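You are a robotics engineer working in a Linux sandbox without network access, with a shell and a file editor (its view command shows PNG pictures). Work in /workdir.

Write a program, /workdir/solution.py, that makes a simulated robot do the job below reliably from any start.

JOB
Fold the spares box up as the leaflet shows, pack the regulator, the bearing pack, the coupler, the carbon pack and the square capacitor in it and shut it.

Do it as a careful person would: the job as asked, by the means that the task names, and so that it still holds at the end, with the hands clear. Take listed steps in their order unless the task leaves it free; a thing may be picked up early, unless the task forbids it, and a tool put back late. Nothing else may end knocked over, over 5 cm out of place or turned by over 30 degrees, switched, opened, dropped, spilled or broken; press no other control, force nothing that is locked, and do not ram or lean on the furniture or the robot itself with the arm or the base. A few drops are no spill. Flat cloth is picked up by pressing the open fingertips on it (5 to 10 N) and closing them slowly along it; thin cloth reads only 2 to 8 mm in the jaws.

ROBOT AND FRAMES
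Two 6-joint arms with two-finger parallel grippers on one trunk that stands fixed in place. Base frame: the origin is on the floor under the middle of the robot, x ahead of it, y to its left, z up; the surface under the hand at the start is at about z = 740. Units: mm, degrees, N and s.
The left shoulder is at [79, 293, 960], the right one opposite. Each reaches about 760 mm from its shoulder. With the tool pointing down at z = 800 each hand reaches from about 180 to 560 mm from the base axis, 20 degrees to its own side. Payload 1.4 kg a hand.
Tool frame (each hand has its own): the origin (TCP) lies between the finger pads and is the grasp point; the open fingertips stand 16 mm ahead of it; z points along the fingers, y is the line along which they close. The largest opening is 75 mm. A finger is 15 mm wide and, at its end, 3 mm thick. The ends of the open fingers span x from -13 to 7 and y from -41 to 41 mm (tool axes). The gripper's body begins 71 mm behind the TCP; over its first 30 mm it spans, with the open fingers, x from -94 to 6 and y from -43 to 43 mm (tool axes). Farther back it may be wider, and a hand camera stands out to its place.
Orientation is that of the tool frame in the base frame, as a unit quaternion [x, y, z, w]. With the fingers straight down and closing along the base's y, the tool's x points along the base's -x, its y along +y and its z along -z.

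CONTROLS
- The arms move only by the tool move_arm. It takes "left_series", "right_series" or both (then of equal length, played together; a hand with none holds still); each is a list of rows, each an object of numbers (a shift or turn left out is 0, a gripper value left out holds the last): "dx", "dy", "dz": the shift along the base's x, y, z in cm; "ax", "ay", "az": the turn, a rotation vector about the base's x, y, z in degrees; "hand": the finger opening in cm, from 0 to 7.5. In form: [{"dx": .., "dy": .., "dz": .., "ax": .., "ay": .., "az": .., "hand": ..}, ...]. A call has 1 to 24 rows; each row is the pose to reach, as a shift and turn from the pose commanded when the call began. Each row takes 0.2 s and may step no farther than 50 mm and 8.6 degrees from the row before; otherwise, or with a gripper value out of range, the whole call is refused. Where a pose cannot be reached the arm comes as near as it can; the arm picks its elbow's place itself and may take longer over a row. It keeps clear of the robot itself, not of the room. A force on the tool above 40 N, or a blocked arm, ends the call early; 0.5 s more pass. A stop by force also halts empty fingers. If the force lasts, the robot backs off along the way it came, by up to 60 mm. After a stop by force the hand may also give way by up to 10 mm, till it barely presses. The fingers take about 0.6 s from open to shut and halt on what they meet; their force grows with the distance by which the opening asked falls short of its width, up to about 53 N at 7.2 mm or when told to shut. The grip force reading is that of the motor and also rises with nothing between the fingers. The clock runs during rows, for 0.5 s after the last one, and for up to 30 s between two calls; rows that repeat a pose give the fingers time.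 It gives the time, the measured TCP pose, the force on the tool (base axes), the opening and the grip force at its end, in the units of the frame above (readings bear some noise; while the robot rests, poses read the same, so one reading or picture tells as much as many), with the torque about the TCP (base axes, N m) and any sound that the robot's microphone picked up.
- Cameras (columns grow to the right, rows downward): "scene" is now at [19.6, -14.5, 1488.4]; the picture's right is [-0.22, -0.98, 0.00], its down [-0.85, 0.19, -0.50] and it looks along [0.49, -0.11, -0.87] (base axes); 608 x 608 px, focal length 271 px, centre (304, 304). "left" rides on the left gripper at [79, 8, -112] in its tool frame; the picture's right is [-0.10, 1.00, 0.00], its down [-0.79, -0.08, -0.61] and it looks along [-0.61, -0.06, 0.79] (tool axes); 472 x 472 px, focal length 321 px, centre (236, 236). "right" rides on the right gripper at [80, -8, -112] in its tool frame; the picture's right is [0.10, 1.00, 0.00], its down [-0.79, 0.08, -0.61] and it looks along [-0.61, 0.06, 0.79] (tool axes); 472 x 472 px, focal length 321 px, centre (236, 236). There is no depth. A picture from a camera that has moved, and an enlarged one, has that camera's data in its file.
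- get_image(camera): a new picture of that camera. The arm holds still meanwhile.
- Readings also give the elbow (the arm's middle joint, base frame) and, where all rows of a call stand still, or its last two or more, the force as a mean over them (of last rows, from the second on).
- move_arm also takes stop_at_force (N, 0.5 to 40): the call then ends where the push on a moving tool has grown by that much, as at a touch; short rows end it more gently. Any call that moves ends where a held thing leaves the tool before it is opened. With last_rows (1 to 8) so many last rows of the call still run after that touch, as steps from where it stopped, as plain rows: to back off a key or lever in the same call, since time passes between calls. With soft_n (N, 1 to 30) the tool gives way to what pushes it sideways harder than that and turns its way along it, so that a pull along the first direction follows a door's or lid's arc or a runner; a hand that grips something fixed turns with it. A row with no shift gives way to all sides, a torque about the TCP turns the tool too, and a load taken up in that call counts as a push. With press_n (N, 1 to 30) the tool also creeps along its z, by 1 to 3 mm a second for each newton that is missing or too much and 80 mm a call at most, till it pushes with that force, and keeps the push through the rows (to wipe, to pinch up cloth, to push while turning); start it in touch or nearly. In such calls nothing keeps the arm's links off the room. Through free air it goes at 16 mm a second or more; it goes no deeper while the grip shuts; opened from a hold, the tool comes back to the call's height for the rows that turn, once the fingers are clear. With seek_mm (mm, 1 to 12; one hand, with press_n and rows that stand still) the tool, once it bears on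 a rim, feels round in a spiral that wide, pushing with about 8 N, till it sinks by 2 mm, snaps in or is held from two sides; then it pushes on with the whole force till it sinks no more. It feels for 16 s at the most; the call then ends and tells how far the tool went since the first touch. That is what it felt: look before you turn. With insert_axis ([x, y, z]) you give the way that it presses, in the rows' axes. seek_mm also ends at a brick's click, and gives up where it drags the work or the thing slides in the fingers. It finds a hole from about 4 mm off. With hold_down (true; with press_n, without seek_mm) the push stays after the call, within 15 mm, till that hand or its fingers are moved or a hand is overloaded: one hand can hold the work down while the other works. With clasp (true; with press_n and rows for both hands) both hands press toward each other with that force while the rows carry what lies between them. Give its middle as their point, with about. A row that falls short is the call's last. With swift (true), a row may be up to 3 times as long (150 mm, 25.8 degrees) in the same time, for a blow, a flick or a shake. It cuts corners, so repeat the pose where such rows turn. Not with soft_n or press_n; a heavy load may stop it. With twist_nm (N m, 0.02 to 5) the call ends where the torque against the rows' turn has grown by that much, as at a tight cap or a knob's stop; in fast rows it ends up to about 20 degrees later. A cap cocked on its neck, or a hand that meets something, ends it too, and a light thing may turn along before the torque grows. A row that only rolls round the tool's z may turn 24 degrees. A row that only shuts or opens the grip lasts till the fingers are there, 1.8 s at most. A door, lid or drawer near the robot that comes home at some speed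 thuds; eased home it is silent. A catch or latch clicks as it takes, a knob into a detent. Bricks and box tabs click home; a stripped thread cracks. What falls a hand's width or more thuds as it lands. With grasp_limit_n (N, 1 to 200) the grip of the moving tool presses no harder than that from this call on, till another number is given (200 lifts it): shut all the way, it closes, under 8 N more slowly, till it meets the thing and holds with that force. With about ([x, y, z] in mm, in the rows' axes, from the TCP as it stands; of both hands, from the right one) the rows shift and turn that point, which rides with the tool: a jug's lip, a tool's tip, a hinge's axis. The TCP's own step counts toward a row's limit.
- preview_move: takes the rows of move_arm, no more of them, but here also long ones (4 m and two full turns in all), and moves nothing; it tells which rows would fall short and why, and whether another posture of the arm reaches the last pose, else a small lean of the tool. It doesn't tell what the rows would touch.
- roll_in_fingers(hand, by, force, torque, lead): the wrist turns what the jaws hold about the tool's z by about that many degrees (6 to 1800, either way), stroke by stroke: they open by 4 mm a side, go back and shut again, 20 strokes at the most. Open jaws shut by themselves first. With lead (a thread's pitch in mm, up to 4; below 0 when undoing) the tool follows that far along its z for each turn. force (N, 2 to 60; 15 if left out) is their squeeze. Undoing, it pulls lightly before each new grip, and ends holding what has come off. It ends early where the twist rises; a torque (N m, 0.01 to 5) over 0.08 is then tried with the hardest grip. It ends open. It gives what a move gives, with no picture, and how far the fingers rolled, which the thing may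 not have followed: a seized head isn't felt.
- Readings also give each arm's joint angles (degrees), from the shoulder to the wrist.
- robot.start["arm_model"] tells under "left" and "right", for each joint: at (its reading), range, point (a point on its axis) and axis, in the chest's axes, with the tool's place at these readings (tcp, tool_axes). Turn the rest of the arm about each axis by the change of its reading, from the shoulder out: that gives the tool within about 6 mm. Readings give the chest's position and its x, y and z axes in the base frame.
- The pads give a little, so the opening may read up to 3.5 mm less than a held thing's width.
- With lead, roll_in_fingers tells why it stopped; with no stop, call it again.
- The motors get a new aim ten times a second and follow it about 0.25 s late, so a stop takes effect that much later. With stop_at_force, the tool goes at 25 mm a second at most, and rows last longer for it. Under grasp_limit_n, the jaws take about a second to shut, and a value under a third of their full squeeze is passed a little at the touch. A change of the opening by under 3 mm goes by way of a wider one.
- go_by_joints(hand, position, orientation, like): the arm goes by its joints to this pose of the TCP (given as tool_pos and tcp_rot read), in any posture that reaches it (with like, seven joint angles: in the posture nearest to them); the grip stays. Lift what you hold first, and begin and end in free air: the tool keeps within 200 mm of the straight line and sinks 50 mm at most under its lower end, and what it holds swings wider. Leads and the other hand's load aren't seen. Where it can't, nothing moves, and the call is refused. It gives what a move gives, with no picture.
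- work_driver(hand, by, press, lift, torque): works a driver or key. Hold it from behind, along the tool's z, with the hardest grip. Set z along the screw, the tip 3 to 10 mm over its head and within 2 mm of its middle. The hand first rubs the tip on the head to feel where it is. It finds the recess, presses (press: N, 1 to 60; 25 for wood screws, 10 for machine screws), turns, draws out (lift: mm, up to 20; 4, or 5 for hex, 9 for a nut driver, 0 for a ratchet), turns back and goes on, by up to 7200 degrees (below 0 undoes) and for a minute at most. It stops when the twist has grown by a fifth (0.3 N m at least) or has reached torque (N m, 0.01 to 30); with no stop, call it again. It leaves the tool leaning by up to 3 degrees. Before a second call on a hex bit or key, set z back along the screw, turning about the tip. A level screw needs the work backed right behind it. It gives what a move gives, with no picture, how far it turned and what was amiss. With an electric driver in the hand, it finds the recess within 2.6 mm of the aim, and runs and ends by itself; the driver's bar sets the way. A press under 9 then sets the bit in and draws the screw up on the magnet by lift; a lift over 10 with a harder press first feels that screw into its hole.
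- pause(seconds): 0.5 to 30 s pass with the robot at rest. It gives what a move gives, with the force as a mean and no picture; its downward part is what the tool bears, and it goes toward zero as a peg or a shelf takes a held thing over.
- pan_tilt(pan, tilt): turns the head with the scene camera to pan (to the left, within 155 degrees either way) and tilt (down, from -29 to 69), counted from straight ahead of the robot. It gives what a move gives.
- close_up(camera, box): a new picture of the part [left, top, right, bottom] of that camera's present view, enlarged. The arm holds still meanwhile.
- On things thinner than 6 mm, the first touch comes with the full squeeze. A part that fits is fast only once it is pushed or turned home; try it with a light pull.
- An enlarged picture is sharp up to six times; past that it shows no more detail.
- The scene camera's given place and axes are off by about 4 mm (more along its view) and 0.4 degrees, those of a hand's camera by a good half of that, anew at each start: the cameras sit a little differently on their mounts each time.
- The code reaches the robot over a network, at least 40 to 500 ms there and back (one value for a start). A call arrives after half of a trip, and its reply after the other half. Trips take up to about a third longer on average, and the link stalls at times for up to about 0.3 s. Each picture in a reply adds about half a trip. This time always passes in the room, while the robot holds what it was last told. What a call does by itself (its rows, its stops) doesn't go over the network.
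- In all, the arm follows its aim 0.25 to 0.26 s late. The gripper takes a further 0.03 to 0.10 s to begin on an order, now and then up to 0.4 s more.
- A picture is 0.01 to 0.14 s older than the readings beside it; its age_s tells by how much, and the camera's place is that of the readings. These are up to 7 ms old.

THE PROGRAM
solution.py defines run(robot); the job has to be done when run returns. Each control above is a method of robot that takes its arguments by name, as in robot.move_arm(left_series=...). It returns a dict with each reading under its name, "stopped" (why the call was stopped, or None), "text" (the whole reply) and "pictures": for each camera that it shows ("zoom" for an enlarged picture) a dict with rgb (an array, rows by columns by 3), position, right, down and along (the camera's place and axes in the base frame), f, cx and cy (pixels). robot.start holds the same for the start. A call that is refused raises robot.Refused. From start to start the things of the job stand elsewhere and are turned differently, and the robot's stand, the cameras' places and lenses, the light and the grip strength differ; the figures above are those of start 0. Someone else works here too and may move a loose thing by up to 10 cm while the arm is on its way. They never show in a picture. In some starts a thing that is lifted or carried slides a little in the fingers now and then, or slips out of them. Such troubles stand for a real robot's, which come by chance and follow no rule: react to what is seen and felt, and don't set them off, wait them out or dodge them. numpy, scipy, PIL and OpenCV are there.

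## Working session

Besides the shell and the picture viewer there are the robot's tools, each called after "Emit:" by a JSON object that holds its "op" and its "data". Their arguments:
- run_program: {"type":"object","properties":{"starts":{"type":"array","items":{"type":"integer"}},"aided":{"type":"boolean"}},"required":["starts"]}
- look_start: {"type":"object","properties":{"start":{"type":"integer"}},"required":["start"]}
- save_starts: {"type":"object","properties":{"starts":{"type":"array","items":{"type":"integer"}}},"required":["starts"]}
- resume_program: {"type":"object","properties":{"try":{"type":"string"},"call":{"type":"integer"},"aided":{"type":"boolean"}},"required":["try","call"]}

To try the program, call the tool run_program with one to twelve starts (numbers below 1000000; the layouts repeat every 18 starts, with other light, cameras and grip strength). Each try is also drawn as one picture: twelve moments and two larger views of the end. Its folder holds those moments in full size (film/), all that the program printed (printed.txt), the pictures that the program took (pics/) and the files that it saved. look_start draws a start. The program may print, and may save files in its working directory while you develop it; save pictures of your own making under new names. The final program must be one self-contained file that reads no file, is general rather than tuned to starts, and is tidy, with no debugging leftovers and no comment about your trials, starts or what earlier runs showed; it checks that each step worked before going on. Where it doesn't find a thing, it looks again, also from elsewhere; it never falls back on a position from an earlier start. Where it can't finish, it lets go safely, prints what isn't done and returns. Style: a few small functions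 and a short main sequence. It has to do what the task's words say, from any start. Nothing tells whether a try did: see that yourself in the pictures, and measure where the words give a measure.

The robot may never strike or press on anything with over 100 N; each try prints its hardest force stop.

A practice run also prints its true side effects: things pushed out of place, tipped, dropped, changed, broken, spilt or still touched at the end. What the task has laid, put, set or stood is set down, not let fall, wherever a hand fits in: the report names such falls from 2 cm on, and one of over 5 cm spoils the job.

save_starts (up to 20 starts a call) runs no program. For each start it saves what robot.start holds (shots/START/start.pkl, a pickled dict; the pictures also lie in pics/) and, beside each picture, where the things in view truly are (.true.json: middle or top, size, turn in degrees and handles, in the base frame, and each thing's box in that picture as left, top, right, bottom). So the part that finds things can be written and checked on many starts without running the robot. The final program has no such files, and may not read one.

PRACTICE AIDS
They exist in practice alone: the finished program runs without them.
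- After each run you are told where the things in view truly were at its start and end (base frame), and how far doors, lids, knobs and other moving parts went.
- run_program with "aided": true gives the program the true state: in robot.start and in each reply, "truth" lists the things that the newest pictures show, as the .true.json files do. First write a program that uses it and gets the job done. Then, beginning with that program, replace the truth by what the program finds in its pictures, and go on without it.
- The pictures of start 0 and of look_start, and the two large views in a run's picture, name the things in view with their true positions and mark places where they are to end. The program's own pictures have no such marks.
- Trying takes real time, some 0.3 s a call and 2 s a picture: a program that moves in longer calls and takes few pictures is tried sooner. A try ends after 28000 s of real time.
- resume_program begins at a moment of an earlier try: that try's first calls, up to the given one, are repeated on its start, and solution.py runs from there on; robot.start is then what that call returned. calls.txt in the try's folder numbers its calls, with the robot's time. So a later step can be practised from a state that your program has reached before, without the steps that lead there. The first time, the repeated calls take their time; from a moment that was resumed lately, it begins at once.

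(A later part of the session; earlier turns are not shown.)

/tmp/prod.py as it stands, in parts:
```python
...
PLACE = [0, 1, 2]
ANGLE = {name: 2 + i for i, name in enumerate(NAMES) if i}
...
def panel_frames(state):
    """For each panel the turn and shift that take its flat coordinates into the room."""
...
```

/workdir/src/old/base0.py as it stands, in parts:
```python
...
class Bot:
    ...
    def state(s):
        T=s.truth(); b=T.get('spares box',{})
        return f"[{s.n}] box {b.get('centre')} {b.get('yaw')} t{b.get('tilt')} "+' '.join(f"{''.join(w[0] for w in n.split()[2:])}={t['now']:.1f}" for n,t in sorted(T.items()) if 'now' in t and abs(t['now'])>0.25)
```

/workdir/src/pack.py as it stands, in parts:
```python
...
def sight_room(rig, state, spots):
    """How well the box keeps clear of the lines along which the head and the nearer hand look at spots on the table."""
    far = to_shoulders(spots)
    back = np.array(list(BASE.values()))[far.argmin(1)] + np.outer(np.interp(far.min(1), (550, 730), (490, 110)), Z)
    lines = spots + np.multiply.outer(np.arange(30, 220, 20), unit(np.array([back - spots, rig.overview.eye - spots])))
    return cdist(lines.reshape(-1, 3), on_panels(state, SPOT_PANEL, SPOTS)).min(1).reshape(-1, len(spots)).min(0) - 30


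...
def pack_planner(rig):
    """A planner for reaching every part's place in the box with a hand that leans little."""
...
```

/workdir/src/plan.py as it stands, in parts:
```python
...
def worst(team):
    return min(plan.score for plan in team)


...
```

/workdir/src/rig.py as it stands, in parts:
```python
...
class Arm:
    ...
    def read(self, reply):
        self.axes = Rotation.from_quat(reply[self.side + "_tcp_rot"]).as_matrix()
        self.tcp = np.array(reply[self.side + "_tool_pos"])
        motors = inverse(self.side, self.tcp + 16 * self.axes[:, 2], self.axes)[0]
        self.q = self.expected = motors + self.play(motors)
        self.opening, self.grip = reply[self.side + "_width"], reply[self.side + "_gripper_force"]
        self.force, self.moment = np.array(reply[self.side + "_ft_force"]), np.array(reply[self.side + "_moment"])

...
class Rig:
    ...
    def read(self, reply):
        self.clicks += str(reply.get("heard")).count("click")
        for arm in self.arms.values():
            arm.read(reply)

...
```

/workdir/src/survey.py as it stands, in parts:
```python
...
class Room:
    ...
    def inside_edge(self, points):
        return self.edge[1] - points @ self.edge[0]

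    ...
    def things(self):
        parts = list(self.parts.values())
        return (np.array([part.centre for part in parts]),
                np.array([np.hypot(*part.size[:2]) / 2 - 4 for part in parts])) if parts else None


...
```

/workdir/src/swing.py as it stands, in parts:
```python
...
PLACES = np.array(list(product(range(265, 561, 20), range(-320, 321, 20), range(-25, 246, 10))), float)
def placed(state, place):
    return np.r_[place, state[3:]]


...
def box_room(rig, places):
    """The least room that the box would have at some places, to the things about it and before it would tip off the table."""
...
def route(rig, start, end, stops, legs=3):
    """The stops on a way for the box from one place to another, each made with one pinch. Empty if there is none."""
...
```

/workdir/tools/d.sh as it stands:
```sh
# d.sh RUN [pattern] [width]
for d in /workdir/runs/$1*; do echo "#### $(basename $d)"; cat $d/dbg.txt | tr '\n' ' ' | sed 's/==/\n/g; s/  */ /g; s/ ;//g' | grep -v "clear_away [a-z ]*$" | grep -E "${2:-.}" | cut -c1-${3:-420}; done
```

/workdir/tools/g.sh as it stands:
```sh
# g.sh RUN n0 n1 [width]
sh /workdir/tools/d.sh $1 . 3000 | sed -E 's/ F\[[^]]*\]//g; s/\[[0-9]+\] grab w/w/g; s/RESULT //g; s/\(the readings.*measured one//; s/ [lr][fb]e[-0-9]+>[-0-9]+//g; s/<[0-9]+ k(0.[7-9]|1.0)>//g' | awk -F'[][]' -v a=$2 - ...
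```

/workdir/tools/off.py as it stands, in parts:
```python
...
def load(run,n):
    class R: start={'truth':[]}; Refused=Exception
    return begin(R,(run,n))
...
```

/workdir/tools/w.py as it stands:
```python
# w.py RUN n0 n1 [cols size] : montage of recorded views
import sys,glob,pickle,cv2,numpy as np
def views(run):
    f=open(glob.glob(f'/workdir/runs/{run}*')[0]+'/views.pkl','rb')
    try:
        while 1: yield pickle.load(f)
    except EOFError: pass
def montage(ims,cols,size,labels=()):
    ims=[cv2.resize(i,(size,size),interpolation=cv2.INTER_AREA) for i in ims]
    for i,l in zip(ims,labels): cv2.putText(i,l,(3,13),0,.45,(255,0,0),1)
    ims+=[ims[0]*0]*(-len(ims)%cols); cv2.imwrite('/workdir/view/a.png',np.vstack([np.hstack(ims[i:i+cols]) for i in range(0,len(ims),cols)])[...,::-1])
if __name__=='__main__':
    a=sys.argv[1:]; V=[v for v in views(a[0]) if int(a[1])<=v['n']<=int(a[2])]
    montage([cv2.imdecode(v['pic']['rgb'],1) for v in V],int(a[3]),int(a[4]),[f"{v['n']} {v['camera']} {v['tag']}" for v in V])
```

```bash
cd /workdir; cat src/fold.py src/push.py
```

```text
def stance(state, name, along, flip, skew):
    """For a hand at a panel's crease, its jaws closing across it, a maker of steps.

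    A step puts a fingertip (1 the outer, -1 the inner, 0 between them) so far out from the crease and so far up.
    """
    parent, out, crease, outline = PANELS[name]
    R, t = panel_frames(state)[parent]
    axis = np.cross(out, Z)
    origin = t + (middle_of(name) + np.multiply.outer(along, axis) + np.multiply.outer(np.abs(skew), Z / 10)) @ R.T
    upright = rot(Z, flip) @ rot(out, skew) @ np.c_[-axis, out, -Z]
    plane = R @ np.c_[out, Z]

    def step(place, lean, width, finger=0, force=(0, 0), gap=None):
        place = place - polar(finger * (width if gap is None else gap) / 2, -lean)
        return Step(origin + place @ plane.T, R @ rot(axis, -lean) @ upright, width, plane @ force)
    return step


def depth_of(name):
    _, out, crease, outline = PANELS[name]
    return max(np.array(outline) @ out[:2]) - crease


def middle_of(name):
    """The point of a crease that lies across from the middle of the flap's far edge."""
    _, out, _, outline = PANELS[name]
    corners = np.c_[outline, np.zeros(len(outline))]
    return corners[corners @ out > max(corners @ out) - 1].mean(0) - out * depth_of(name)


def squeeze_shapes(depth, pin, bite, angles, most_lean):
    """Fold angle, lean and opening at which jaws pinned beside the crease hold the flap, as far as they can."""
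    for angle in angles:
        face = polar(CARD / 2, angle - 90) + (pin, -CARD / 2)
        edge, tip = polar(depth, angle) + face, polar(depth - bite, angle) + face
        lean = heading(edge) - np.degrees(np.arcsin(min(1, bite / np.hypot(*edge))))
        lean = heading(tip) if angle - heading(tip) > 90 else lean
        if lean > most_lean or edge @ polar(1, lean) < 5:
            return
        yield angle, -lean, max(edge @ polar(1, lean), tip @ polar(1, lean))


STANCES = dict(along=(-50, -25, 0, 25, 50), flip=(0, 180), skew=(0, 6, -6, 13, -13, 20, -20))
LID_STANCES = dict(STANCES, along=[-12], skew=(0, 6, 13, -13, 20, -20))
PRESS = (0, -25)


def let_go(at, foot, lean):
    return [at(foot, 0.85 * lean, 75, -1, (0, -8)), at((foot[0], 6), 0.7 * lean, 75, -1), at((foot[0], 70), -4, 75, -1)]


def shifted(steps, shift):
    return [step._replace(tip=step.tip + shift) for step in steps]


def touch_down(rig, side, land):
    """Land, once more where the jaws have missed their aim, and tell how far beside it they stand."""
    lead = np.zeros(3)
    for first in (1, -2, -2, -2):
        rig.move(side, shifted(land[first:], lead), 7)
        miss = (rig.tool(side).tip - land[-1].tip) * (1, 1, 0)
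        lead -= 0.8 * miss
        if abs(miss @ land[-1].axes[:, 1]) < 1.8:
            break
    return miss


def peel_path(state, side, name, width=66, level=2, **how):
    """Clamp a flat flap between one fingertip at its edge and one that pins the card, and tip it up."""
    at, depth = stance(state, name, **how), depth_of(name)
    foot = depth + 3 - width, CARD / 2
    return ([at((depth + 5, up), 6, 75, 1) for up in (55, 9, -CARD / 2)],
            [at(foot, level - tilt, width - 7 - tilt / 4, -1, PRESS, width) for tilt in (4, 9, 15, 22, 29, 36, 42)],
            let_go(at, foot, -40))


def family(name):
    """A flap, the panel that bears it, and the panels that it bears."""
    return [each for each in NAMES if name in (each, PANELS[each][0])] + [PANELS[name][0]]


def peel_planner(rig, name):
    return single(rig, partial(peel_path, name=name), STANCES, family(name))


def roll_flap(rig, side, steps):
    """Roll the jaws over the pinning fingertip. It presses as hard as the arm may, and they grip as hard as it holds."""
    arm, more = rig.arms[side], 1
    for step in steps:
        force, tilt = more * step.force, abs(step.axes[2, 1])
        press = -force[2] * joint_load(side, inverse(side, step.tip, step.axes)[0], force)[1]
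        hard = step.force[2] < -20
        rig.move(side, [step._replace(force=force)], 6, grip=press * np.interp(tilt, (0.05, 0.25), (0.65, 0.46)) if hard else 18, rest=1)
        more = np.clip(more + hard * (29 - 8 * tilt - np.linalg.norm(arm.force)) / 60, 0.6, 1.25)
        note(rig, f"{arm.opening:.0f}/{now(rig, rig.name)}")


def peel(rig, name):
    """Rock the jaws level until both fingertips bear, close them on the flap's edge, and tip it up."""
    plan, = arrange(rig, peel_planner(rig, name))
    side, arm, depth, lean, moments = plan.side, rig.arms[plan.side], depth_of(name), 6, []
    shift = touch_down(rig, side, approach(rig, plan)[0])
    at = stance(rig.state, name, *(plan.path.keywords[key] for key in STANCES))
    edge = partial(at, (depth + 5, -CARD / 2), finger=1, force=PRESS)
    while arm.grip < 11 and arm.opening > depth + 10 and lean > -5:
        shifted_over = max(moments) - moments[-1] if moments else 0
        closer = arm.width - 3.2 * (shifted_over > 0.3 or arm.width < 75)
        rig.move(side, shifted([edge(lean, arm.width), edge(lean, closer)], shift), 8, rest=1)
        moments.append(arm.moment @ rot(Z, rig.state[2]) @ np.cross(PANELS[name][1], Z))
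        lean -= np.interp(max(moments) - moments[-1], (0.3, 1.2), (0.7, 0.2))
    _, roll, leave = plan.path(rig.state, width=arm.opening, level=lean + 1.5)
    roll_flap(rig, side, shifted(roll, shift))
    rig.move(side, shifted(leave, shift), 20)


def roll_over(at, foot, depth, bite, angles, press):
    shapes = list(squeeze_shapes(depth, -foot[0], bite, np.linspace(*angles, 100), 40))
    shapes = [shapes[i] for i in np.linspace(0, len(shapes) - 1, 9).astype(int)]
    return shapes[0], [at(foot, lean, width - np.interp(angle, (60, 135), (14, 5)), -1, press, width)
                       for angle, lean, width in shapes], let_go(at, foot, shapes[-1][1])


def flap(state, name):
    """A flap's depth and angle. The wall top folds as one with the inner wall, and the lid is shut where it lies level."""
    if name == "wall top":
        return 53.4, state[ANGLE[name]] + state[ANGLE["inner wall"]]
    return depth_of(name), min(state[ANGLE[name]], 95) + state[ANGLE["back wall"]] - 90 if name == "lid" else state[ANGLE[name]]


def squeeze_path(state, side, name, peak, along, flip, skew):
    """Pin the card beside the crease with one fingertip and roll the flap over toward it with the other."""
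    depth, angle = flap(state, name)
    at, edge = stance(lying(state), name, along * np.cos(np.radians(flip)), flip, skew), polar(depth, angle)
    pin = min(75 - 6 - edge[0], depth + 8, 34 if name == "wall top" else 99)
    foot, lean = (-pin, CARD / 2), np.interp(angle, (28, 40), (-0.5, -4))
    bite = min(edge[1] + lean - 3, depth - 0.6 * pin)
    (_, start, gap), roll, leave = roll_over(at, foot, depth, bite, (angle, peak), PRESS if edge[0] > 34.5 else (0, -18))
    start = min(lean, start + 2)
    land = [at((-pin, up), lean, 75, -1) for up in (max(55, height_of(state, name) + 20), 12, CARD / 2)]
    press = 0, np.interp(edge[0], (34, 38), (-16, -23))
    catch = [at(foot, lean, 75, -1, (0, -10)), at(foot, start, 75, -1, press), at(foot, start, roll[0].width, -1, press, gap)]
    return land, catch + roll, leave + [raised(leave[-1], 70 * ("lid" in name))]


def lying(state):
    """The box with the panels that are loose at its ends pressed onto the table."""
    return with_angles(state, dict.fromkeys(["back wall", "lid"] + ["front wall"] * int(state[ANGLE["inner wall"]] < 80), 0))


def height_of(state, name):
    return on_panels(state, RIM_PANEL, RIM_POINT)[RIM_PANEL == NAMES.index(name), 2].max() - TABLE


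def squeeze(rig, name, peak):
    choices = STANCES if name in SIDES else LID_STANCES if "lid" in name else dict(STANCES, along=(-12, 12))
    plan, = arrange(rig, single(rig, partial(squeeze_path, name=name, peak=peak), choices, NAMES if "lid" in name else family(name)))
    land, roll, leave = approach(rig, plan)
    shift = touch_down(rig, plan.side, land)
    roll_flap(rig, plan.side, shifted(roll, shift))
    rig.robot.pause(seconds=8)
    rig.move(plan.side, shifted(leave, shift), 20)


def grab_path(state, side, name, **how):
    """One finger goes under a flap that stands clear of the table and lifts it to the other; then both turn it up."""
    at, angles = stance(state, name, **how), np.linspace(0, 45, 5)
    land = [at((out, up), 45, width, -1) for out, up, width in ((10, 100, 75), (3, 42, 75), (-3, 20, 56))]
    lift = [at(polar(depth_of(name), angle) - polar(34, 45), 45, gap - 5, 1, gap=gap)
            for angle, gap in zip(angles, 34 * np.tan(np.radians(45 - angles)) + CARD)]
    bend = [at(polar(7, angle), 90 - angle, 0) for angle in (60, 75, 90)]
    return land, lift + bend, [bend[0], at((4, 12), 30, 40), at((40, 100), 30, 40)]


GRABS = dict(along=(-15, 15), flip=(0, 180), skew=(0, 15, -15, 30, -30, 45, -45))


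def grab_planner(rig, name):
    return with_hold(rig, partial(grab_path, name=name), GRABS, ["lid", name], dict(HOLDS, y=(-25, 15)))


def grab(rig, name):
    work, hold = arrange(rig, grab_planner(rig, name))
    with held_down(rig, hold):
        land, bend, leave = approach(rig, work)
        rig.move(work.side, land, 10)
        for step in bend:
            rig.move(work.side, [step], 8, grip=30, rest=1)
            tell(rig, "grab", work.side)
        rig.move(work.side, leave, 15)
    return {name: 42}


DOWN = np.diag([-1.0, 1, -1])
SHUT_FINGERS = np.array([(x, y * (2.5 + up / 7), -up) for up in np.arange(0, 50, 4.0)
                         for x in (6, -6 - 0.9 * up) for y in (1, -1)])


def leaning(side, point, lean, sway=0):
    """The turn that makes hanging fingers at a point lean away from the shoulder and sway across that."""
    way = heading(point - BASE[side])
    return rot(Z, way) @ rot(Y, -lean) @ rot(X, sway) @ rot(Z, -way)


def with_angles(state, angles):
    state = state.copy()
    state[[ANGLE[name] for name in angles]] = list(angles.values())
    return state


def hold_path(state, side, x, y, roll, lean, sway):
    """Shut fingers come down on the floor of the box."""
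    R, t = panel_frames(state)["floor"]
    spot = t + np.stack([x, y, x * 0 + CARD / 2], -1) @ R.T
    hold = Step(spot, leaning(side, spot, lean, sway) @ rot(Z, heading(spot - BASE[side]) + roll) @ DOWN, 0, -18 * Z)
    return [raised(hold, 75), raised(hold, 10), hold],


HOLDS = dict(x=(-50, 0, 50), y=(-110, -50, 0, 55, 150), roll=(-80, 0, 80), lean=(0, 15, 30, 42), sway=(-20, 0, 20))


def with_hold(rig, maker, choices, touches, holds, stages=3):
    """A planner for work of one hand whose first stages leave the other room to hold the box down."""
    def planner(state):
        teams = []
        for work in plans(rig, state, maker, choices, touches)[:6]:
            if work.score < -5 or teams and worst(teams[-1]) > min(8, work.score):
                break
            beside = swept(work.side, sum(work.path(state)[:stages], []), 25)
            teams.append((work, plans(rig, state, hold_path, holds, (), [other(work.side)], beside)[0]))
        return max(teams, key=worst, default=(work, work))
    return planner


@contextmanager
def held_down(rig, hold):
    above, near, down = hold.path(rig.state)[0]
    travel(rig, hold.side, above)
    rig.move(hold.side, [near, down._replace(force=-3 * Z)], 12)
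    rig.move(hold.side, [down._replace(tip=rig.tool(hold.side).tip)], 12)
    yield
    rig.move(hold.side, [raised(down, 0), above], 15)


def ear_path(state, side, name, peak, first, last, lean, sway):
    """Shut fingers come down behind an ear and push it round its crease, low down and tips first."""
    _, out, crease, outline = PANELS[name]
    path = []
    for angle in np.linspace(state[ANGLE[name]] - 22, peak, 9):
        R, t = panel_frames(with_angles(state, {name: angle}))[name]
        spot, push = t + R @ (out * (crease + 42) + (103 * np.sign(outline[0][0]), 0, -CARD / 2)), R[:, 2]
        axes = leaning(side, spot, lean, sway) @ rot(Z, heading(-push) + first + (last - first) * max(0, angle) / peak) @ DOWN
        ahead = np.degrees(np.arcsin(axes[..., :2, 2] @ push[:2]))
        axes = rot(unit(np.cross(push, Z)), np.maximum(0, np.interp(angle, (35, 90), (14, -25)) - ahead)) @ axes
        corners = SHUT_FINGERS @ np.swapaxes(axes, -1, -2)
        leading = np.where(corners[..., 2] < 34, corners @ R @ (Z - 0.5 * out), -99).argmax(-1)
        lead = np.einsum("...ij,...j->...i", axes, SHUT_FINGERS[leading])
        lead = lead + np.multiply.outer(np.maximum(0, (corners[..., :12, :] @ R @ out).min(-1) - lead @ R @ out), R @ out)
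        force = push * np.interp(angle - state[ANGLE[name]], (0, 15), (0, 1.2))
        path.append(Step((spot - lead) * (1, 1, 0) + (TABLE + 13) * Z, axes, 0, force))
    overhang = panel_frames(state)[name][0][:, 0] * np.sign(outline[0][0]) * (42, 42, 0)
    (start,), (off,) = shifted(path[:1], overhang), shifted(path[-1:], (18 * R @ out - 12 * push) * (1, 1, 0))
    return [raised(start, 60)], [start] + path, [raised(off, 0), raised(off, 60)]


EAR_PUSHES = dict(first=(-80, -30, 0, 30, 80), last=(-140, -110, -55, 0, 55, 110, 140), lean=(-28, -14, 0, 12, 24), sway=(-22, 0, 22))


def ear_planner(rig, name):
    return with_hold(rig, partial(ear_path, name=name, peak=155), EAR_PUSHES, [name], HOLDS)


def push_ear(rig, name):
    work, hold = arrange(rig, ear_planner(rig, name))
    with held_down(rig, hold):
        _, push, leave = approach(rig, work)
        rig.move(work.side, push, 10, rest=12)
        tell(rig, "ear", work.side)
        rig.move(work.side, leave, 20)
    return {name: 87, PANELS[name][0]: 78}
```

```bash
cd /workdir; cat tools/pin.py; python3 tools/pin.py 094_start63 94 140 right "left side" | cut -c1-200; head -c 1500 runs/094_start63/dbg.txt; python3 tools/w.py 094_start63 90 120 4 380
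```

```text
# pin.py RUN n0 n1 hand flap : pin and outer tip in box frame during a squeeze
exec(open('/workdir/tools/off.py').read())
a=sys.argv[1:]; run=glob.glob(f'/workdir/runs/{a[0]}')[0]; h=a[3]; T={}; out=[]
for l in open(run+'/log.jsonl'):
    d=json.loads(l); T.update({t['name']:t for t in d.get('truth',[])})
    if int(a[1])<=d['n']<=int(a[2]) and d['call']=='move_arm':
        s=np.array(d['state']); b=T['spares box']; arm=Arm(h,d); tip,R=true_pose(s,h,arm.q); B=rot(Z,b['yaw'])
        P=sorted([(tip+k*arm.opening/2*R[:,1]-[*b['centre'][:2],TABLE])@B for k in(1,-1)],key=lambda p:abs(p[0])); F=-arm.force@B
        if P[0][2]<12: out.append(f"p{91.5-abs(P[0][0]):.0f},{P[0][2]:.0f} w{arm.opening:.0f} g{arm.grip:.0f} F{F[0]*np.sign(P[1][0]):.0f},{F[2]:.0f} a{T['spares box '+a[4]]['now']:.0f}"+(f" T{b['tilt']:.0f}" if b.get('tilt') else ''))
print(a[0],a[1],' | '.join(out))
094_start63 94 p27,7 w75 g0 F-1,-4 a16 | p27,4 w75 g0 F-5,-11 a16 | p27,3 w75 g0 F-6,-22 a16 | p26,3 w69 g12 F-6,-20 a17 | p23,2 w65 g16 F-1,-31 a17 | p21,3 w62 g12 F-7,-25 a24 | p21,2 w59 g12 F-7,-26
squ 0.78 [-5 -4  0]; car 0.72 [-6 -4  1]; cou 0.65 [ -6  -2 -41]; bea 0.78 [-6 -3 -1]; reg 0.76 [-7 -3  2]; <25 k0.3 > <27 k0.2 > [-0.1  0.6  0.3 -3.2  2.  -2.5] [-7.8 -1.7 -0.7  0.  -0.8 -0. ] [-2.7  0.   2.5] ; [ 0.1  0.4  0.1 -0.8  0.8 -2.2] [-3.5 -0.   0.4  0.  -0.9  0. ] [ 0.5 -0.2 -0.1] ; 
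== [41] clear_away coupler   plan l16 le=22 tu=340 tw=0 ti=20 sh=5 | l20 le=22 ti=20 tu=165 go=4
h0.58 [  2  -7 -41]; h0.60 [  2  -7 -41]; w40 ; w40 ; w40 ; h0.64 [  0  -9 -37]; 
== [55] clear_away bearing pack   plan l16 le=30 tu=0 tw=0 ti=20 sh=0 | l20 le=30 ti=20 tu=135 go=3
h0.74 [ 0 -8 -1]; h0.68 [-1 -7 -1]; w40 ; w40 ; w39 ; h0.64 [-4 -7  0]; 
== [68] clear_away square capacitor 
== [68] clear_away regulator 
== [68] clear_away carbon pack 
== [68] clear_away coupler 
== [68] clear_away bearing pack 
== [68] clear_away square capacitor 
== [68] clear_away regulator 
== [68] clear_away carbon pack 
== [68] raise_side left side   plan r14 al=-25 fl=180 sk=13
61/4 ; 61/9 ; 60/16 ; 59/26 ; 57/34 ; 52/42 ; 45/16 ; [94] RESULT  box [270, -163, 172] ls=16

== [94] raise_side left side   plan r12 pe=152 al=0 fl=180 sk=20
<97 k1.0 ls16>26> 75/16 ; 75/16 ; 69/17 ; 65/17 ; 62/24 ; 59/31 ; 58/37 ; 54/43 ; 51/47 ; 50/53 ; 47/57 ; left side: the right arm was stopped: stopped in row 3 (right hand): the force on the tool passed its limit at 40 N (the readings are from after the stop); the commanded pose is now the measured one
<115 k0.9 ls26>34> [115] RESULT  box [258, -160, 173] ls=26

== [11
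```

View /workdir/view/a.png

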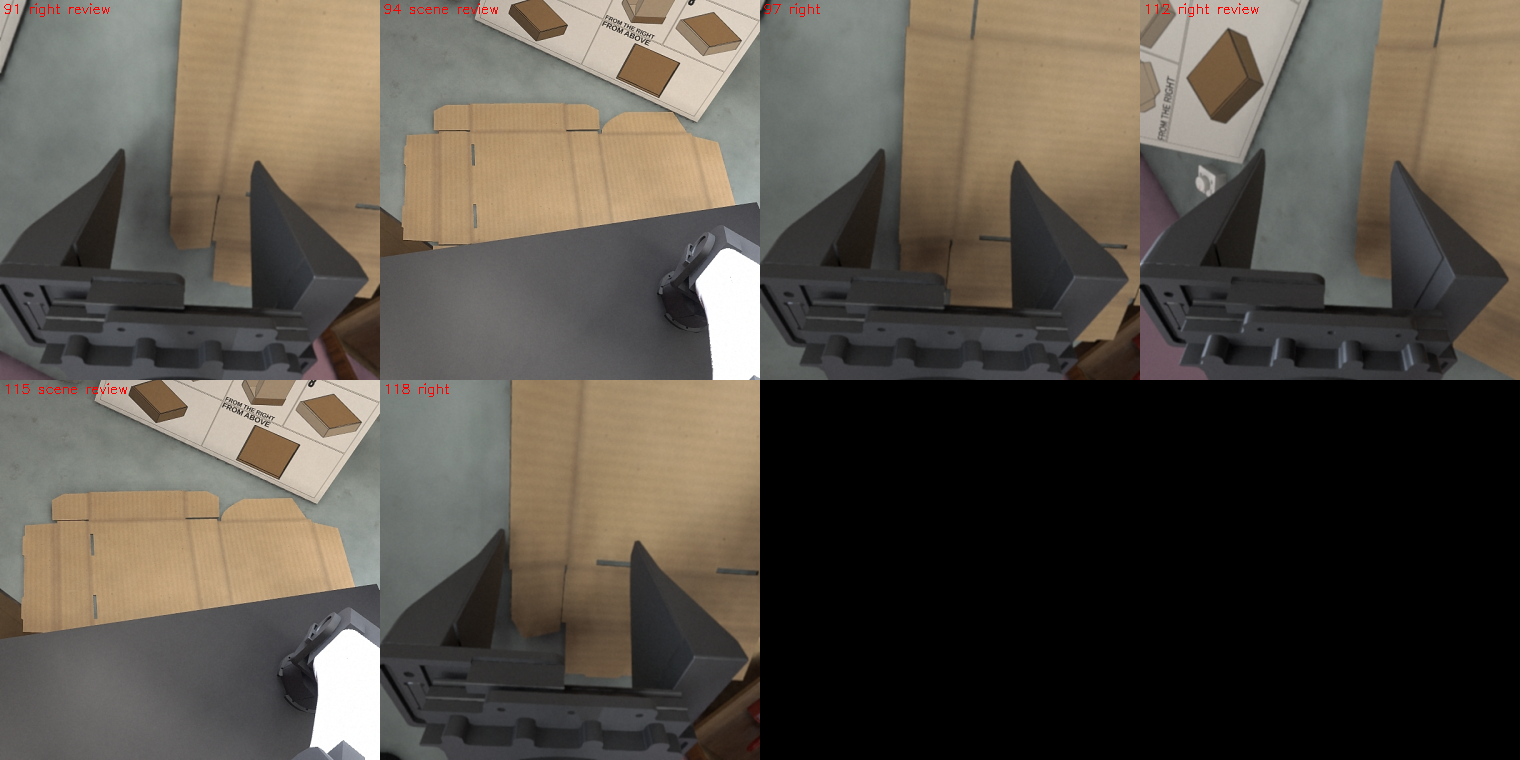

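```bash
cd /workdir; cat src/see.py
```

```text
class View:
    """One picture with its camera, whose place is corrected by the estimated errors."""

    def __init__(self, rig, camera, shot):
        self.camera, self.rgb, self.f = camera, np.asarray(shot["rgb"]), shot["f"]
        self.centre = np.array([shot["cx"], shot["cy"]]) - 0.5
        self.eye = np.array(shot["position"], float)
        self.axes = np.array([shot["right"], shot["down"], shot["along"]]).T
        if camera in HANDS:
            arm = rig.arms[camera]
            self.eye, self.axes, self.q = (self.eye - arm.tcp) @ arm.axes - 16 * Z + arm.camera_shift, arm.axes.T @ self.axes, arm.q
        self.smooth = cv2.GaussianBlur(self.rgb.astype(np.float32), (0, 0), 0.8)
        self.covered = self.hidden(rig)
        light = self.smooth.sum(2) + 20
        yellow = self.smooth @ np.float32([10, 10, -20]) / light
        self.card = np.clip(yellow - np.median((yellow - np.sign(yellow - 0.9))[self.covered == 0]), -1, 1)
        self.weigh_up(rig, np.dstack([np.log(light) / 0.12, self.card / 0.8])[::2, ::2])

    def weigh_up(self, rig, shades):
        """For every other pixel: its sight line, and how much it speaks for card there and for an edge below and beside it."""
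        spots = (np.dstack(np.indices(shades.shape[:2])[::-1]) * 2 - self.centre) / self.f
        self.rays = np.dstack([spots, np.ones(shades.shape[:2])]).astype(np.float32)
        eye, axes = self.pose(rig.state)
        sight, clear = self.rays @ axes.T, self.covered[::2, ::2] == 0
        on_table = rig.room.inside_edge(eye + sight * (TABLE - eye[2]) / sight[..., 2:]) > 0 if rig.room else 1
        self.worth = np.minimum(self.card[::2, ::2], on_table) * clear
        steps = [np.linalg.norm(shades - np.roll(shades, 1, axis), axis=2) for axis in (0, 1)]
        self.edges = [(cv2.GaussianBlur(np.minimum(step, 1.5), (0, 0), 1) - 0.3) * clear for step in steps]

    def pose(self, state):
        if self.camera == "scene":
            return self.eye + state[MOUNT["scene"][:3]], turn(state[MOUNT["scene"][3:]]) @ self.axes
        tip, axes = true_pose(state, self.camera, self.q)
        return tip + axes @ self.eye, axes @ self.axes

    def project(self, state, points):
        eye, axes = self.pose(state)
        local = (points - eye) @ axes
        return self.centre + self.f * local[..., :2] / np.maximum(local[..., 2:], 1)

    def hidden(self, rig):
        """The pixels that the robot itself may cover."""
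        mask, state = np.zeros(self.rgb.shape[:2], np.uint8), rig.state
        eye, axes = self.pose(state)
        for side in HANDS:
            for centre, radius in zip(*standing(rig, side)):
                if side != self.camera and (centre - eye) @ axes[:, 2] > radius + 15:
                    ring = self.project(state, centre + (radius + 8) * SPHERE)
                    cv2.fillConvexPoly(mask, cv2.convexHull(ring.astype(np.int32)), 1)
        if self.camera == "scene":
            plate = np.c_[span(-70, 162, -415, 415), np.full(4, 893)]
            cv2.fillConvexPoly(mask, self.project(state, plate).astype(np.int32), 1)
        else:
            tip, R, width, _ = rig.tool(self.camera)
            for solid in (FINGER + width / 2 * Y, (FINGER + width / 2 * Y) * (1, -1, 1), PALM):
                cv2.fillConvexPoly(mask, cv2.convexHull(self.project(state, tip + solid @ R.T).astype(np.int32)), 1)
        return mask


SPHERE = unit(np.array([p for p in np.ndindex(4, 4, 4)]) - 1.5)
FINGER = np.array([(x, y, z) for back, thick, z in ((-10, 6, 4), (-54, 18, -46), (-98, 30, -76)) for x in (10, back) for y in (-4, thick)])
PALM = np.array(list(product((-98, 10), (-72, 72), (-68, -100))))
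FINGER_BALLS = np.array([[0, 2, -7, 7], [-8, 4, -28, 14], [-22, 8, -58, 24], [-65, 8, -72, 20]])
HAND_BALLS = np.array([[-14, 24, -102, 26], [-14, -24, -102, 26], [-74, 24, -102, 26], [-74, -24, -102, 26],
                       [-44, 0, -140, 34], [80, 0, -128, 24], [40, 0, -130, 14]])


def balls(side, q, width):
    """Centres and radii of balls that cover an arm, fingers first."""
    tip, R, points, axes = forward(side, q)
    centres = [tip + R @ (x, y * s, z) + R[..., 1] * np.asarray(width)[..., None] * s / 2
               for x, y, z, _ in FINGER_BALLS for s in (1, -1)]
    centres += [tip + R @ ball[:3] for ball in HAND_BALLS]
    shoulder, elbow, wrist, hub = (points[..., i, :] for i in range(1, 5))
    centres += [hub, hub - 60 * axes[..., 4, :], wrist + 25 * axes[..., 3, :], wrist - 25 * axes[..., 3, :]]
    centres += [wrist + (elbow - wrist) * t for t in (0.2, 0.4, 0.6, 0.8, 1)]
    centres += [elbow + (shoulder - elbow) * t for t in (0.25, 0.5, 0.75, 1)]
    radii = np.r_[FINGER_BALLS[:, 3].repeat(2), HAND_BALLS[:, 3], 36, 38, 38, 38, 42, 45, 50, 60, 65, 50, 50, 50, 55]
    return np.stack(centres, -2), radii


def sample(image, pixels, outside):
    pixels = pixels.astype(np.float32)
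    return cv2.remap(image, pixels[..., 0], pixels[..., 1], cv2.INTER_LINEAR, borderValue=outside)


def render(view, state):
    """Which panel every other pixel should show (-1 for none), and how unlike any two panels should look."""
    eye, axes = view.pose(state)
    shape, rays = view.worth.shape, view.rays.reshape(-1, 3)
    nearest, shown, faces = np.zeros(len(rays), np.float32), np.full(len(rays), -1, np.int8), []
    for i, (R, t) in enumerate(panel_frames(state).values()):
        R, t = axes.T @ R, (t - eye) @ axes
        corners = PANELS[NAMES[i]][3] @ R.T[:2] + t
        pixels = view.centre + view.f * corners[:, :2] / np.maximum(corners[:, 2:], 5)
        inside = np.flatnonzero(cv2.fillPoly(np.zeros(shape, np.uint8), [np.int32(pixels * 4)], 1, shift=3).view(bool))
        nearness = rays.take(inside, 0) @ np.float32(R[:, 2] / (t @ R[:, 2]))
        first = nearness > nearest[inside]
        nearest[inside[first]], shown[inside[first]] = nearness[first], i
        faces.append(R[:, 2] * np.sign(t @ R[:, 2]))
    return shown.reshape(shape), np.minimum(1, cdist(*[faces + [0 * Z]] * 2))


def agreement(views, state):
    """How well some pictures show card and edges where the state has them."""
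    score = 0
    for view in views:
        shown, unlike = render(view, state)
        score += view.worth[shown >= 0].sum() / 100
        for axis, edges in enumerate(view.edges):
            beside = np.roll(shown, 1, axis)
            border = np.flatnonzero(shown != beside)
            score += unlike[shown.flat[border], beside.flat[border]] @ edges.flat[border] / 10
    return score


def visible_rim(view, state):
    """The rim points in sight, each on the face that forms the outline, with its normal in the picture."""
    eye = view.pose(state)[0]
    at = lambda shift: on_panels(state, RIM_PANEL, RIM_POINT + shift)
    middle = at(0)
    sight = unit(middle - eye)
    outward = unit(np.cross(at(np.cross(Z, RIM_NORMAL)) - middle, sight))
    outward *= np.sign(((at(RIM_NORMAL) - middle) * outward).sum(1))[:, None]
    up = ((at(Z) - middle) * outward).sum(1)[:, None]
    ahead = ((at(RIM_NORMAL) - middle) * outward).sum(1)[:, None]
    shift = CARD / 2 * np.where(RIM_CUT[:, None], np.sign(up) * Z, up * Z + ahead * RIM_NORMAL)
    point = at(shift)
    pixels = view.project(state, point)
    normal = unit(view.project(state, point + outward) - pixels + 1e-9)
    first = np.minimum(*[card_hits(state, eye, point + outward * mm).min(0) for mm in (0.7, 3.5)])
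    return RIM_POINT + shift, pixels, normal, first


def match_rim(view, state, reach):
    """Pairs of a point on the card's outline and the edge found for it within so many pixels."""
    flat, pixels, normal, behind = visible_rim(view, state)
    along = np.arange(-reach - 1, reach + 1.1, 0.5)
    line = pixels[:, None] + along[:, None] * normal[:, None]
    card = np.where(sample(view.covered, line, 1) > 0, np.nan, sample(view.card, line, np.nan))
    drop = np.nan_to_num(card[:, :-4] - card[:, 4:])
    due = np.isinf(behind) & ~np.isnan(card[:, len(along) // 2])
    found, edge = due & (drop.max(1) > 0.5), pixels + along[drop.argmax(1) + 2, None] * normal
    return RIM_PANEL[found], flat[found], edge[found], normal[found], due.sum()


def fit(views, state, prior, spread):
    """Refine a state until the card's outline lies on the edges in the pictures. Give it, its spread and the share that does."""
    weight = np.linalg.inv(spread)
    for reach in (10, 6, 4, 3):
        matches = [match_rim(view, state, reach) for view in views]
        miss = lambda s: np.concatenate([((view.project(s, on_panels(s, panel, flat)) - edge) * normal).sum(1)
                                         for view, (panel, flat, edge, normal, _) in zip(views, matches)])
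        base = miss(state)
        slope = np.array([(miss(state + 0.01 * e) - base) / 0.01 for e in np.eye(len(state))]).T
        change = np.zeros(len(state))
        for scale in np.geomspace(reach, max(0.7, reach / 8), 6):
            trust = slope.T / (1 + ((base + slope @ change) / scale) ** 2) / max(3, reach) ** 2
            change = np.linalg.solve(trust @ slope + weight, weight @ (prior - state) - trust @ base)
        state = state + change
    fitting, due = np.sum(np.abs(base + slope @ change) < 1.5), sum(match[-1] for match in matches)
    return state, np.linalg.inv(trust @ slope + weight), (fitting + 10) / (due + 10)


def scene_view(rig, points):
    """An enlarged picture from the head that holds these points."""
    pixels = rig.overview.project(rig.state, points)
    size = len(rig.overview.rgb)
    side = int(np.clip(np.ptp(pixels, axis=0).max() + 24, size / 6, size))
    left, top = np.clip((pixels.min(0) + pixels.max(0) - side) / 2, 0, size - side).astype(int).tolist()
    reply = rig.robot.close_up(camera="scene", box=[left, top, left + side, top + side])
    return View(rig, "scene", reply["pictures"]["zoom"])


def picture(rig, camera):
    return View(rig, camera, rig.robot.get_image(camera=camera)["pictures"][camera])


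def hand_view(rig, side):
    rig.doubt(ERROR[side], [0.13, 0.13, 0.13, 0.22, 0.22, 0.22])
    return picture(rig, side)


def search(views, guess, doubt):
    """Set the doubtful numbers of a state, one at a time and ever more finely, to what agrees best with the pictures."""
    state, wrists = guess, [i for view in views for i in ERROR.get(view.camera, [])]
    from_head = [view for view in views if view.camera == "scene"]
    if from_head:
        state = max((placed(guess, guess[PLACE] + doubt[PLACE] * (x, y, 0)) for x, y in product(range(-3, 4), repeat=2)),
                    key=partial(agreement, from_head))
    for level, coarse in enumerate((2, 1.6, 1)):
        for i in PLACE + sorted([*ANGLE.values(), *wrists], key=lambda i: -doubt[i] / FINE[i]):
            if doubt[i] > FINE[i] * (1.5, 1, 1)[level]:
                step, angle = FINE[i] * coarse, i in ANGLE.values()
                count = int(max(1, 130 / step if angle and level == 1 and from_head else (3.5, 1.5, 0)[level] * doubt[i] / step))
                tries = state + np.outer(np.arange(-count, count + 1) * step, np.arange(len(state)) == i)
                tries = [each for each in tries if not angle or -4 < each[i] < 125 or each[i] == state[i]]
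                judges = from_head if from_head and i in PLACE and level < 2 else views
                state = max(tries, key=lambda s: agreement(judges, s) - np.log1p(((s[i] - guess[i]) / doubt[i]) ** 2 / 2))
    return state


def estimate(rig, views, priors=()):
    """Update the state from some pictures, by the prior that suits them best, and tell what share of the outline fits."""
    found = [(search(views, state, np.sqrt(np.diag(spread))), state, spread) for state, spread in priors or [(rig.state, rig.spread)]]
    state, prior, spread = max(found, key=lambda each: agreement(views, each[0]))
    state, spread, share = fit(views, state, with_angles(prior, {name: state[i] for name, i in ANGLE.items()}), spread)
    if share > 0.3:
        rig.state, rig.spread = state, spread
    judge(rig, share)
    return share


def box_view(rig):
    states = [rig.state] + [with_angles(rig.state, {"back wall": 70, "lid": 10})] * bool(rig.packed)
    return scene_view(rig, np.concatenate([on_panels(state, RIM_PANEL, RIM_POINT) for state in states]))


def camera_shift(views):
    """How far a hand's camera is from its given place, by where some of its pictures show the open fingertips."""
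    view, light = views[0], np.median([view.smooth.sum(2) for view in views], axis=0)
    across, misses = 0.04 * np.eye(3), 0
    for tip in np.array([(4.3, -39.6, 1), (4.3, 39.6, 1)]) - view.eye:
        spot = (tip @ view.axes)[:2] / (tip @ view.axes[:, 2])
        patch = cv2.getRectSubPix(light, (31, 31), tuple(view.centre + view.f * spot))
        finger = np.argwhere(largest(patch < (np.median(patch[:8]) + np.quantile(patch[-4:], 0.2)) / 2))
        top = finger[finger[:, 0] <= finger[0, 0] + 2].mean(0)[::-1] - 15
        sight = view.axes @ unit(np.r_[spot + top / view.f, 1])
        across, misses = across + np.eye(3) - np.outer(sight, sight), misses + tip - sight * (sight @ tip)
    return np.clip(np.linalg.solve(across, misses), -4, 4)
```

```bash
cd /workdir; cat > /tmp/t44.py <<'E'
exec(open('/workdir/tools/off.py').read())
rig=load('094_start44',759)
rig.state[ANGLE['left lid wing']]=95
print(rig.state[:17]); print({k:v.centre for k,v in rig.room.parts.items()})
pl=pack_planner(rig); print([round(float(p.score)) for p in pl(rig.state)])
places=PLACES[box_room(rig,PLACES)>0]; print(len(places), box_room(rig,rig.state[PLACE]))
t=time.time()
room=np.array([min(rig.room.inside_edge(panel_frames(placed(rig.state,p))["floor"][1]) - 95, *sight_room(rig, placed(rig.state,p), rig.room.things()[0])) for p in places])
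print((room>-4).sum(),time.time()-t)
ok=places[room>-4]; S=[]
for p in ok[::max(1,len(ok)//150)]:
    S.append((worst(pl(placed(rig.state,p))),p,[round(float(q.score)) for q in pl(placed(rig.state,p))]))
S.sort(key=lambda s:-s[0])
for s in S[:12]: print(s[1],s[2],route(rig,rig.state[PLACE],s[1],places))
print(time.time()-t)
E
OMP_NUM_THREADS=1 python3 /tmp/t44.py; sh tools/g.sh 094_start44 640 760 500 | sed -E 's/( [0-9]+\/-?[0-9]+)+/ ../g'
```

```text
[ 320.9 -297.4  -25.8   90.    81.    98.    21.5    0.2   64.1   90.5   90.    89.1   92.5   90.6   90.    89.2   95. ]
{'square capacitor': array([675.5, -14. , 754. ]), 'carbon pack': array([627. ,  62.5, 750. ]), 'coupler': array([ 654. , -125.5,  748.5]), 'bearing pack': array([562.1,  95. , 749. ]), 'regulator': array([ 620. , -200. ,  750.5])}
[-22, 9, -146, 20, -81, 9]
847 26.6819845619929
377 0.5006470680236816
[ 325. -180.  175.] [8, 9, 8, 20, 10, 9] []
[ 365. -140.  175.] [8, 9, 8, 20, 10, 9] []
[ 385. -120.  165.] [8, 9, 8, 20, 9, 9] []
[ 405. -100.  165.] [8, 9, 8, 20, 9, 9] []
[425. -80. 165.] [8, 9, 8, 20, 9, 9] []
[445. -60. 165.] [8, 9, 8, 20, 9, 9] []
[ 345. -160.  165.] [8, 9, 8, 20, 6, 9] []
[425. -80. 145.] [6, 9, 8, 20, 9, 9] []
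[445. -80. 175.] [9, 9, 8, 20, 6, 9] []
[ 405. -120.  175.] [22, 9, 8, 20, 4, 9] []
[ 425. -100.  165.] [14, 9, 8, 20, 4, 9] []
[ 385. -140.  175.] [22, 9, 8, 20, 1, 9] []
11.754729986190796
 [643] squeeze lid flap [653] box [381, -217, -24] bw=26 plan l12 pe=120 al=-12 fl=0 sk=-20 .. [673] box [380, -219, -25] bw=25 lf=65 
 [673] squeeze right lid wing [683] box [322, -215, -25] plan r11 pe=162 al=-12 fl=180 sk=-13 .. [705] box [310, -212, -23] rlw=66 
 [705] squeeze right lid wing plan r15 pe=162 al=-12 fl=180 sk=-13 .. [727] box [309, -211, -22] rlw=94 
 [727] squeeze left lid wing [737] box [321, -294, -25] plan r8 pe=162 al=-12 fl=0 sk=0 .. [759] box [322, -294, -26] lbe=86 llw=83 lf=64 
 [759] squeeze left lid wing plan r17 pe=162 al=-12 fl=0 sk=0 .. [781] box [322, -291, -26] bw=24 llw=95 'NoneType' object is not subscriptable ATTEMPT TypeError("'NoneType' object is not subscriptable") [('arrange', 1415), ('better_place', 1396), ('planner', 1831)] [782] box [322, -291, -26] 'NoneType' object is not subscriptable ATTEMPT TypeError("'NoneType' object is not subscriptable") [('arrange', 1415), ('better_p
```

```bash
cd /workdir; sh tools/g.sh 094_start71 730 930 700; echo; sh tools/g.sh 094_start71 612 613 700; sh tools/g.sh 094_start68 841 871 700; echo; sh tools/g.sh 094_start52 527 790 420 | sed -E 's/( [0-9]+\/-?[0-9]+)+/ ../g; s/( w[0-9]+ g[0-9]+ at[^]]*\] dp[^]]*\] box[^]]*\])+/ ../g' | grep -o '<[^<]*>[^ ]*' | tr '\n' ' '
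```

```text
 [732] pack regulator [733] box [339, -101, -165] plan r5 le=55 tu=0 tw=-8 ti=20 sh=10 | r20 le=55 ti=20 tu=240 go=10 h0.73 [ 5 -3 -2]; h0.71 [ 6 -4 -2]; w47 w47 w47 h0.65 [ 6 -8 2]; 
 [747] pack regulator [748] box [339, -101, -165] plan r9 le=22 tu=270 tw=0 | r9 le=22 ti=0 tu=270 tw=0 go=0 the regulator is not under the hand reg 0.80 [ 4 -1 -2]; 
 [758] pack regulator [759] box [339, -101, -165] plan l19 le=22 tu=180 tw=0 | l9 le=22 ti=0 tu=90 tw=0 go=0 h0.65 [ 5 -2 -2]; h0.72 [ 4 -2 -2]; w44 w44 w44 h0.81 [ 5 -4 0]; 
 [775] pack bearing pack [776] box [339, -101, -165] plan l14 le=30 tu=270 tw=0 | l9 le=30 ti=0 tu=90 tw=0 go=0 h0.75 [ 7 -3 0]; h0.75 [ 7 -4 0]; w39 w39 w39 
 [791] pack coupler [792] box [339, -101, -165] plan r12 le=22 tu=10 tw=0 | r6 le=22 ti=0 tu=270 tw=0 go=0 h0.59 [ 13 -1 -28]; h0.58 [-18 -8 -28]; the coupler is not under the hand cou 0.63 [ 6 -2 -28]; 
 [806] pack coupler [807] box [339, -101, -165] plan r9 le=22 tu=20 tw=0 | r6 le=22 ti=0 tu=270 tw=0 go=0 h0.55 [ 13 -1 -28]; h0.51 [-28 -10 -28]; the coupler has moved cou 0.63 [ 6 -2 -28]; 
 [818] pack coupler [819] box [339, -101, -165] plan r9 le=22 tu=10 tw=0 | r1 le=22 ti=0 tu=270 tw=0 go=0 h0.58 [ 13 -2 -28]; h0.61 [-12 -6 -28]; the coupler is not under the hand cou 0.63 [ 6 -2 -28]; 
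 [832] pack coupler [833] box [339, -101, -165] plan r10 le=22 tu=0 tw=0 | r5 le=22 ti=0 tu=270 tw=0 go=0 h0.57 [ 14 -3 -28]; h0.60 [-20 -7 -28]; h0.39 [ 62 6 -28]; the coupler has moved cou 0.63 [ 6 -2 -28]; 
 [846] pack coupler [847] box [339, -101, -165] plan r7 le=22 tu=30 tw=0 | r-2 le=22 ti=0 tu=270 tw=0 go=0 h0.59 [ 14 0 -28]; h0.66 [ 3 -3 -28]; h0.30 [ 56 15 -28]; the coupler has moved cou 0.63 [ 6 -2 -28]; 
 [861] pack coupler [862] box [339, -101, -165] plan r2 le=22 tu=350 tw=0 | r1 le=22 ti=0 tu=270 tw=8 go=0 h0.55 [ 14 -2 -28]; h0.59 [-22 -3 -28]; the coupler is not under the hand cou 0.63 [ 6 -2 -28]; 
 [876] pack coupler [877] box [339, -101, -165] plan r9 le=30 tu=340 tw=0 | r5 le=30 ti=0 tu=270 tw=0 go=0 h0.52 [ 5 -3 -28]; h0.50 [ 8 -4 -28]; w39 w39 w39 h0.57 [ 2 3 31]; 
 [894] pack carbon pack [895] box [339, -101, -165] plan r20 le=48 tu=270 tw=0 sh=0 | r20 le=48 ti=0 tu=240 go=6 h0.60 [ 7 -2 1]; h0.62 [ 6 -1 1]; w49 w49 w49 h0.61 [ 5 -2 1]; 
 [909] pack carbon pack [910] box [339, -101, -165] plan r19 le=30 tu=270 tw=0 sh=0 | r7 le=30 ti=0 tu=270 tw=0 go=0 h0.58 [8 0 1]; h0.59 [ 6 -1 1]; w49 w49 w49 h0.57 [2 1 2]; 
 [926] pack square capacitor [927] box [332, -102, -165] rs=90 plan l18 le=22 tu=180 tw=0 | l8 le=22 ti=0 tu=90 tw=0 go=0 h0.68 [ 4 0 -1]; h0.69 [ 7 -2 -1]; h0.66 [ 6 -1 -1]; w19 w19 w19 [946] box [332, -102, -165] 

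 [612] squeeze lid flap <615 k0.3 > lid flap: the box is not where it was [620] box [298, -59, -116] l=-0 
 [841] pack coupler [842] box [402, -73, 145] plan l14 le=12 tu=320 tw=0 | l10 le=12 ti=0 tu=180 tw=0 go=0 h0.56 [ 8 -7 2]; h0.63 [-21 11 2]; the coupler is not under the hand cou 0.63 [ 0 -4 2]; 
 [856] pack coupler [857] box [402, -73, 145] plan l16 le=22 tu=40 tw=0 | l9 le=22 ti=0 tu=180 tw=0 go=0 h0.62 [ 6 -1 2]; h0.61 [ 8 -3 2]; w39 w39 w39 h0.52 [ 3 -4 -12]; 

<552 k1.0 wt87>81 iw92>98> <572 k0.8 wt87>81 iw92>98> <579 k0.9 wt87>81 iw92>98> <582 k0.9 wt87>81 iw92>98> <601 k1.0 wt87>81 iw92>98> <604 k0.8 wt87>81 iw92>98> <611 k1.0 wt87>81 iw92>98> <614 k0.9 wt87>81 iw92>98> <633 k0.9 wt87>81 iw92>98> <635 k0.8 wt87>81 iw92>98> <657 k1.0 wt87>81 iw92>98> <659 k0.8 wt87>81 iw92>98> <677 k1.0 wt87>81 iw92>98> <679 k1.0 wt87>81 iw92>98> <685 k0.7 wt87>81 iw92>98> <686 k0.7 wt87>81 iw92>98> <697 k0.7 wt87>81 iw92>98 lf67>74> <702 k0.7 wt87>81 iw92>98 lf67>73> <713 k0.6 wt87>81 iw92>98 lf67>75> <718 k0.7 wt87>81 iw92>98 lf67>74> <730 k0.6 wt87>81 iw92>98 lf67>75> <735 k0.7 wt87>81 iw92>98 lf67>74> <747 k0.7 wt87>81 iw92>98 lf67>76> <753 k0.7 wt87>81 iw92>98 lf67>73> <768 k0.7 wt87>81 iw92>98 lf67>74> <779 k0.7 wt87>81 iw92>98 lf67>74> <785 k0.7 wt87>81 iw92>98 lf67>73> <788 k0.9 wt87>81 iw92>98 lf67>73> <795 k0.8 wt87>81 iw92>98> <797 k0.9 wt87>81 iw92>98> <800 k0.8 wt87>81> 
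```

```bash
cd /workdir; python3 tools/w.py 094_start71 793 813 4 380; grep -E "^ *(79[3-9]|80[0-1])\b" runs/094_start71/calls.txt | cut -c1-150
```

```text
793 1733.8 s move_arm
794 1736.4 s move_arm
795 1736.5 s get_image
796 1737.6 s move_arm
797 1737.6 s get_image
798 1739.4 s move_arm
799 1739.4 s get_image
800 1743.0 s move_arm
801 1748.4 s move_arm
```

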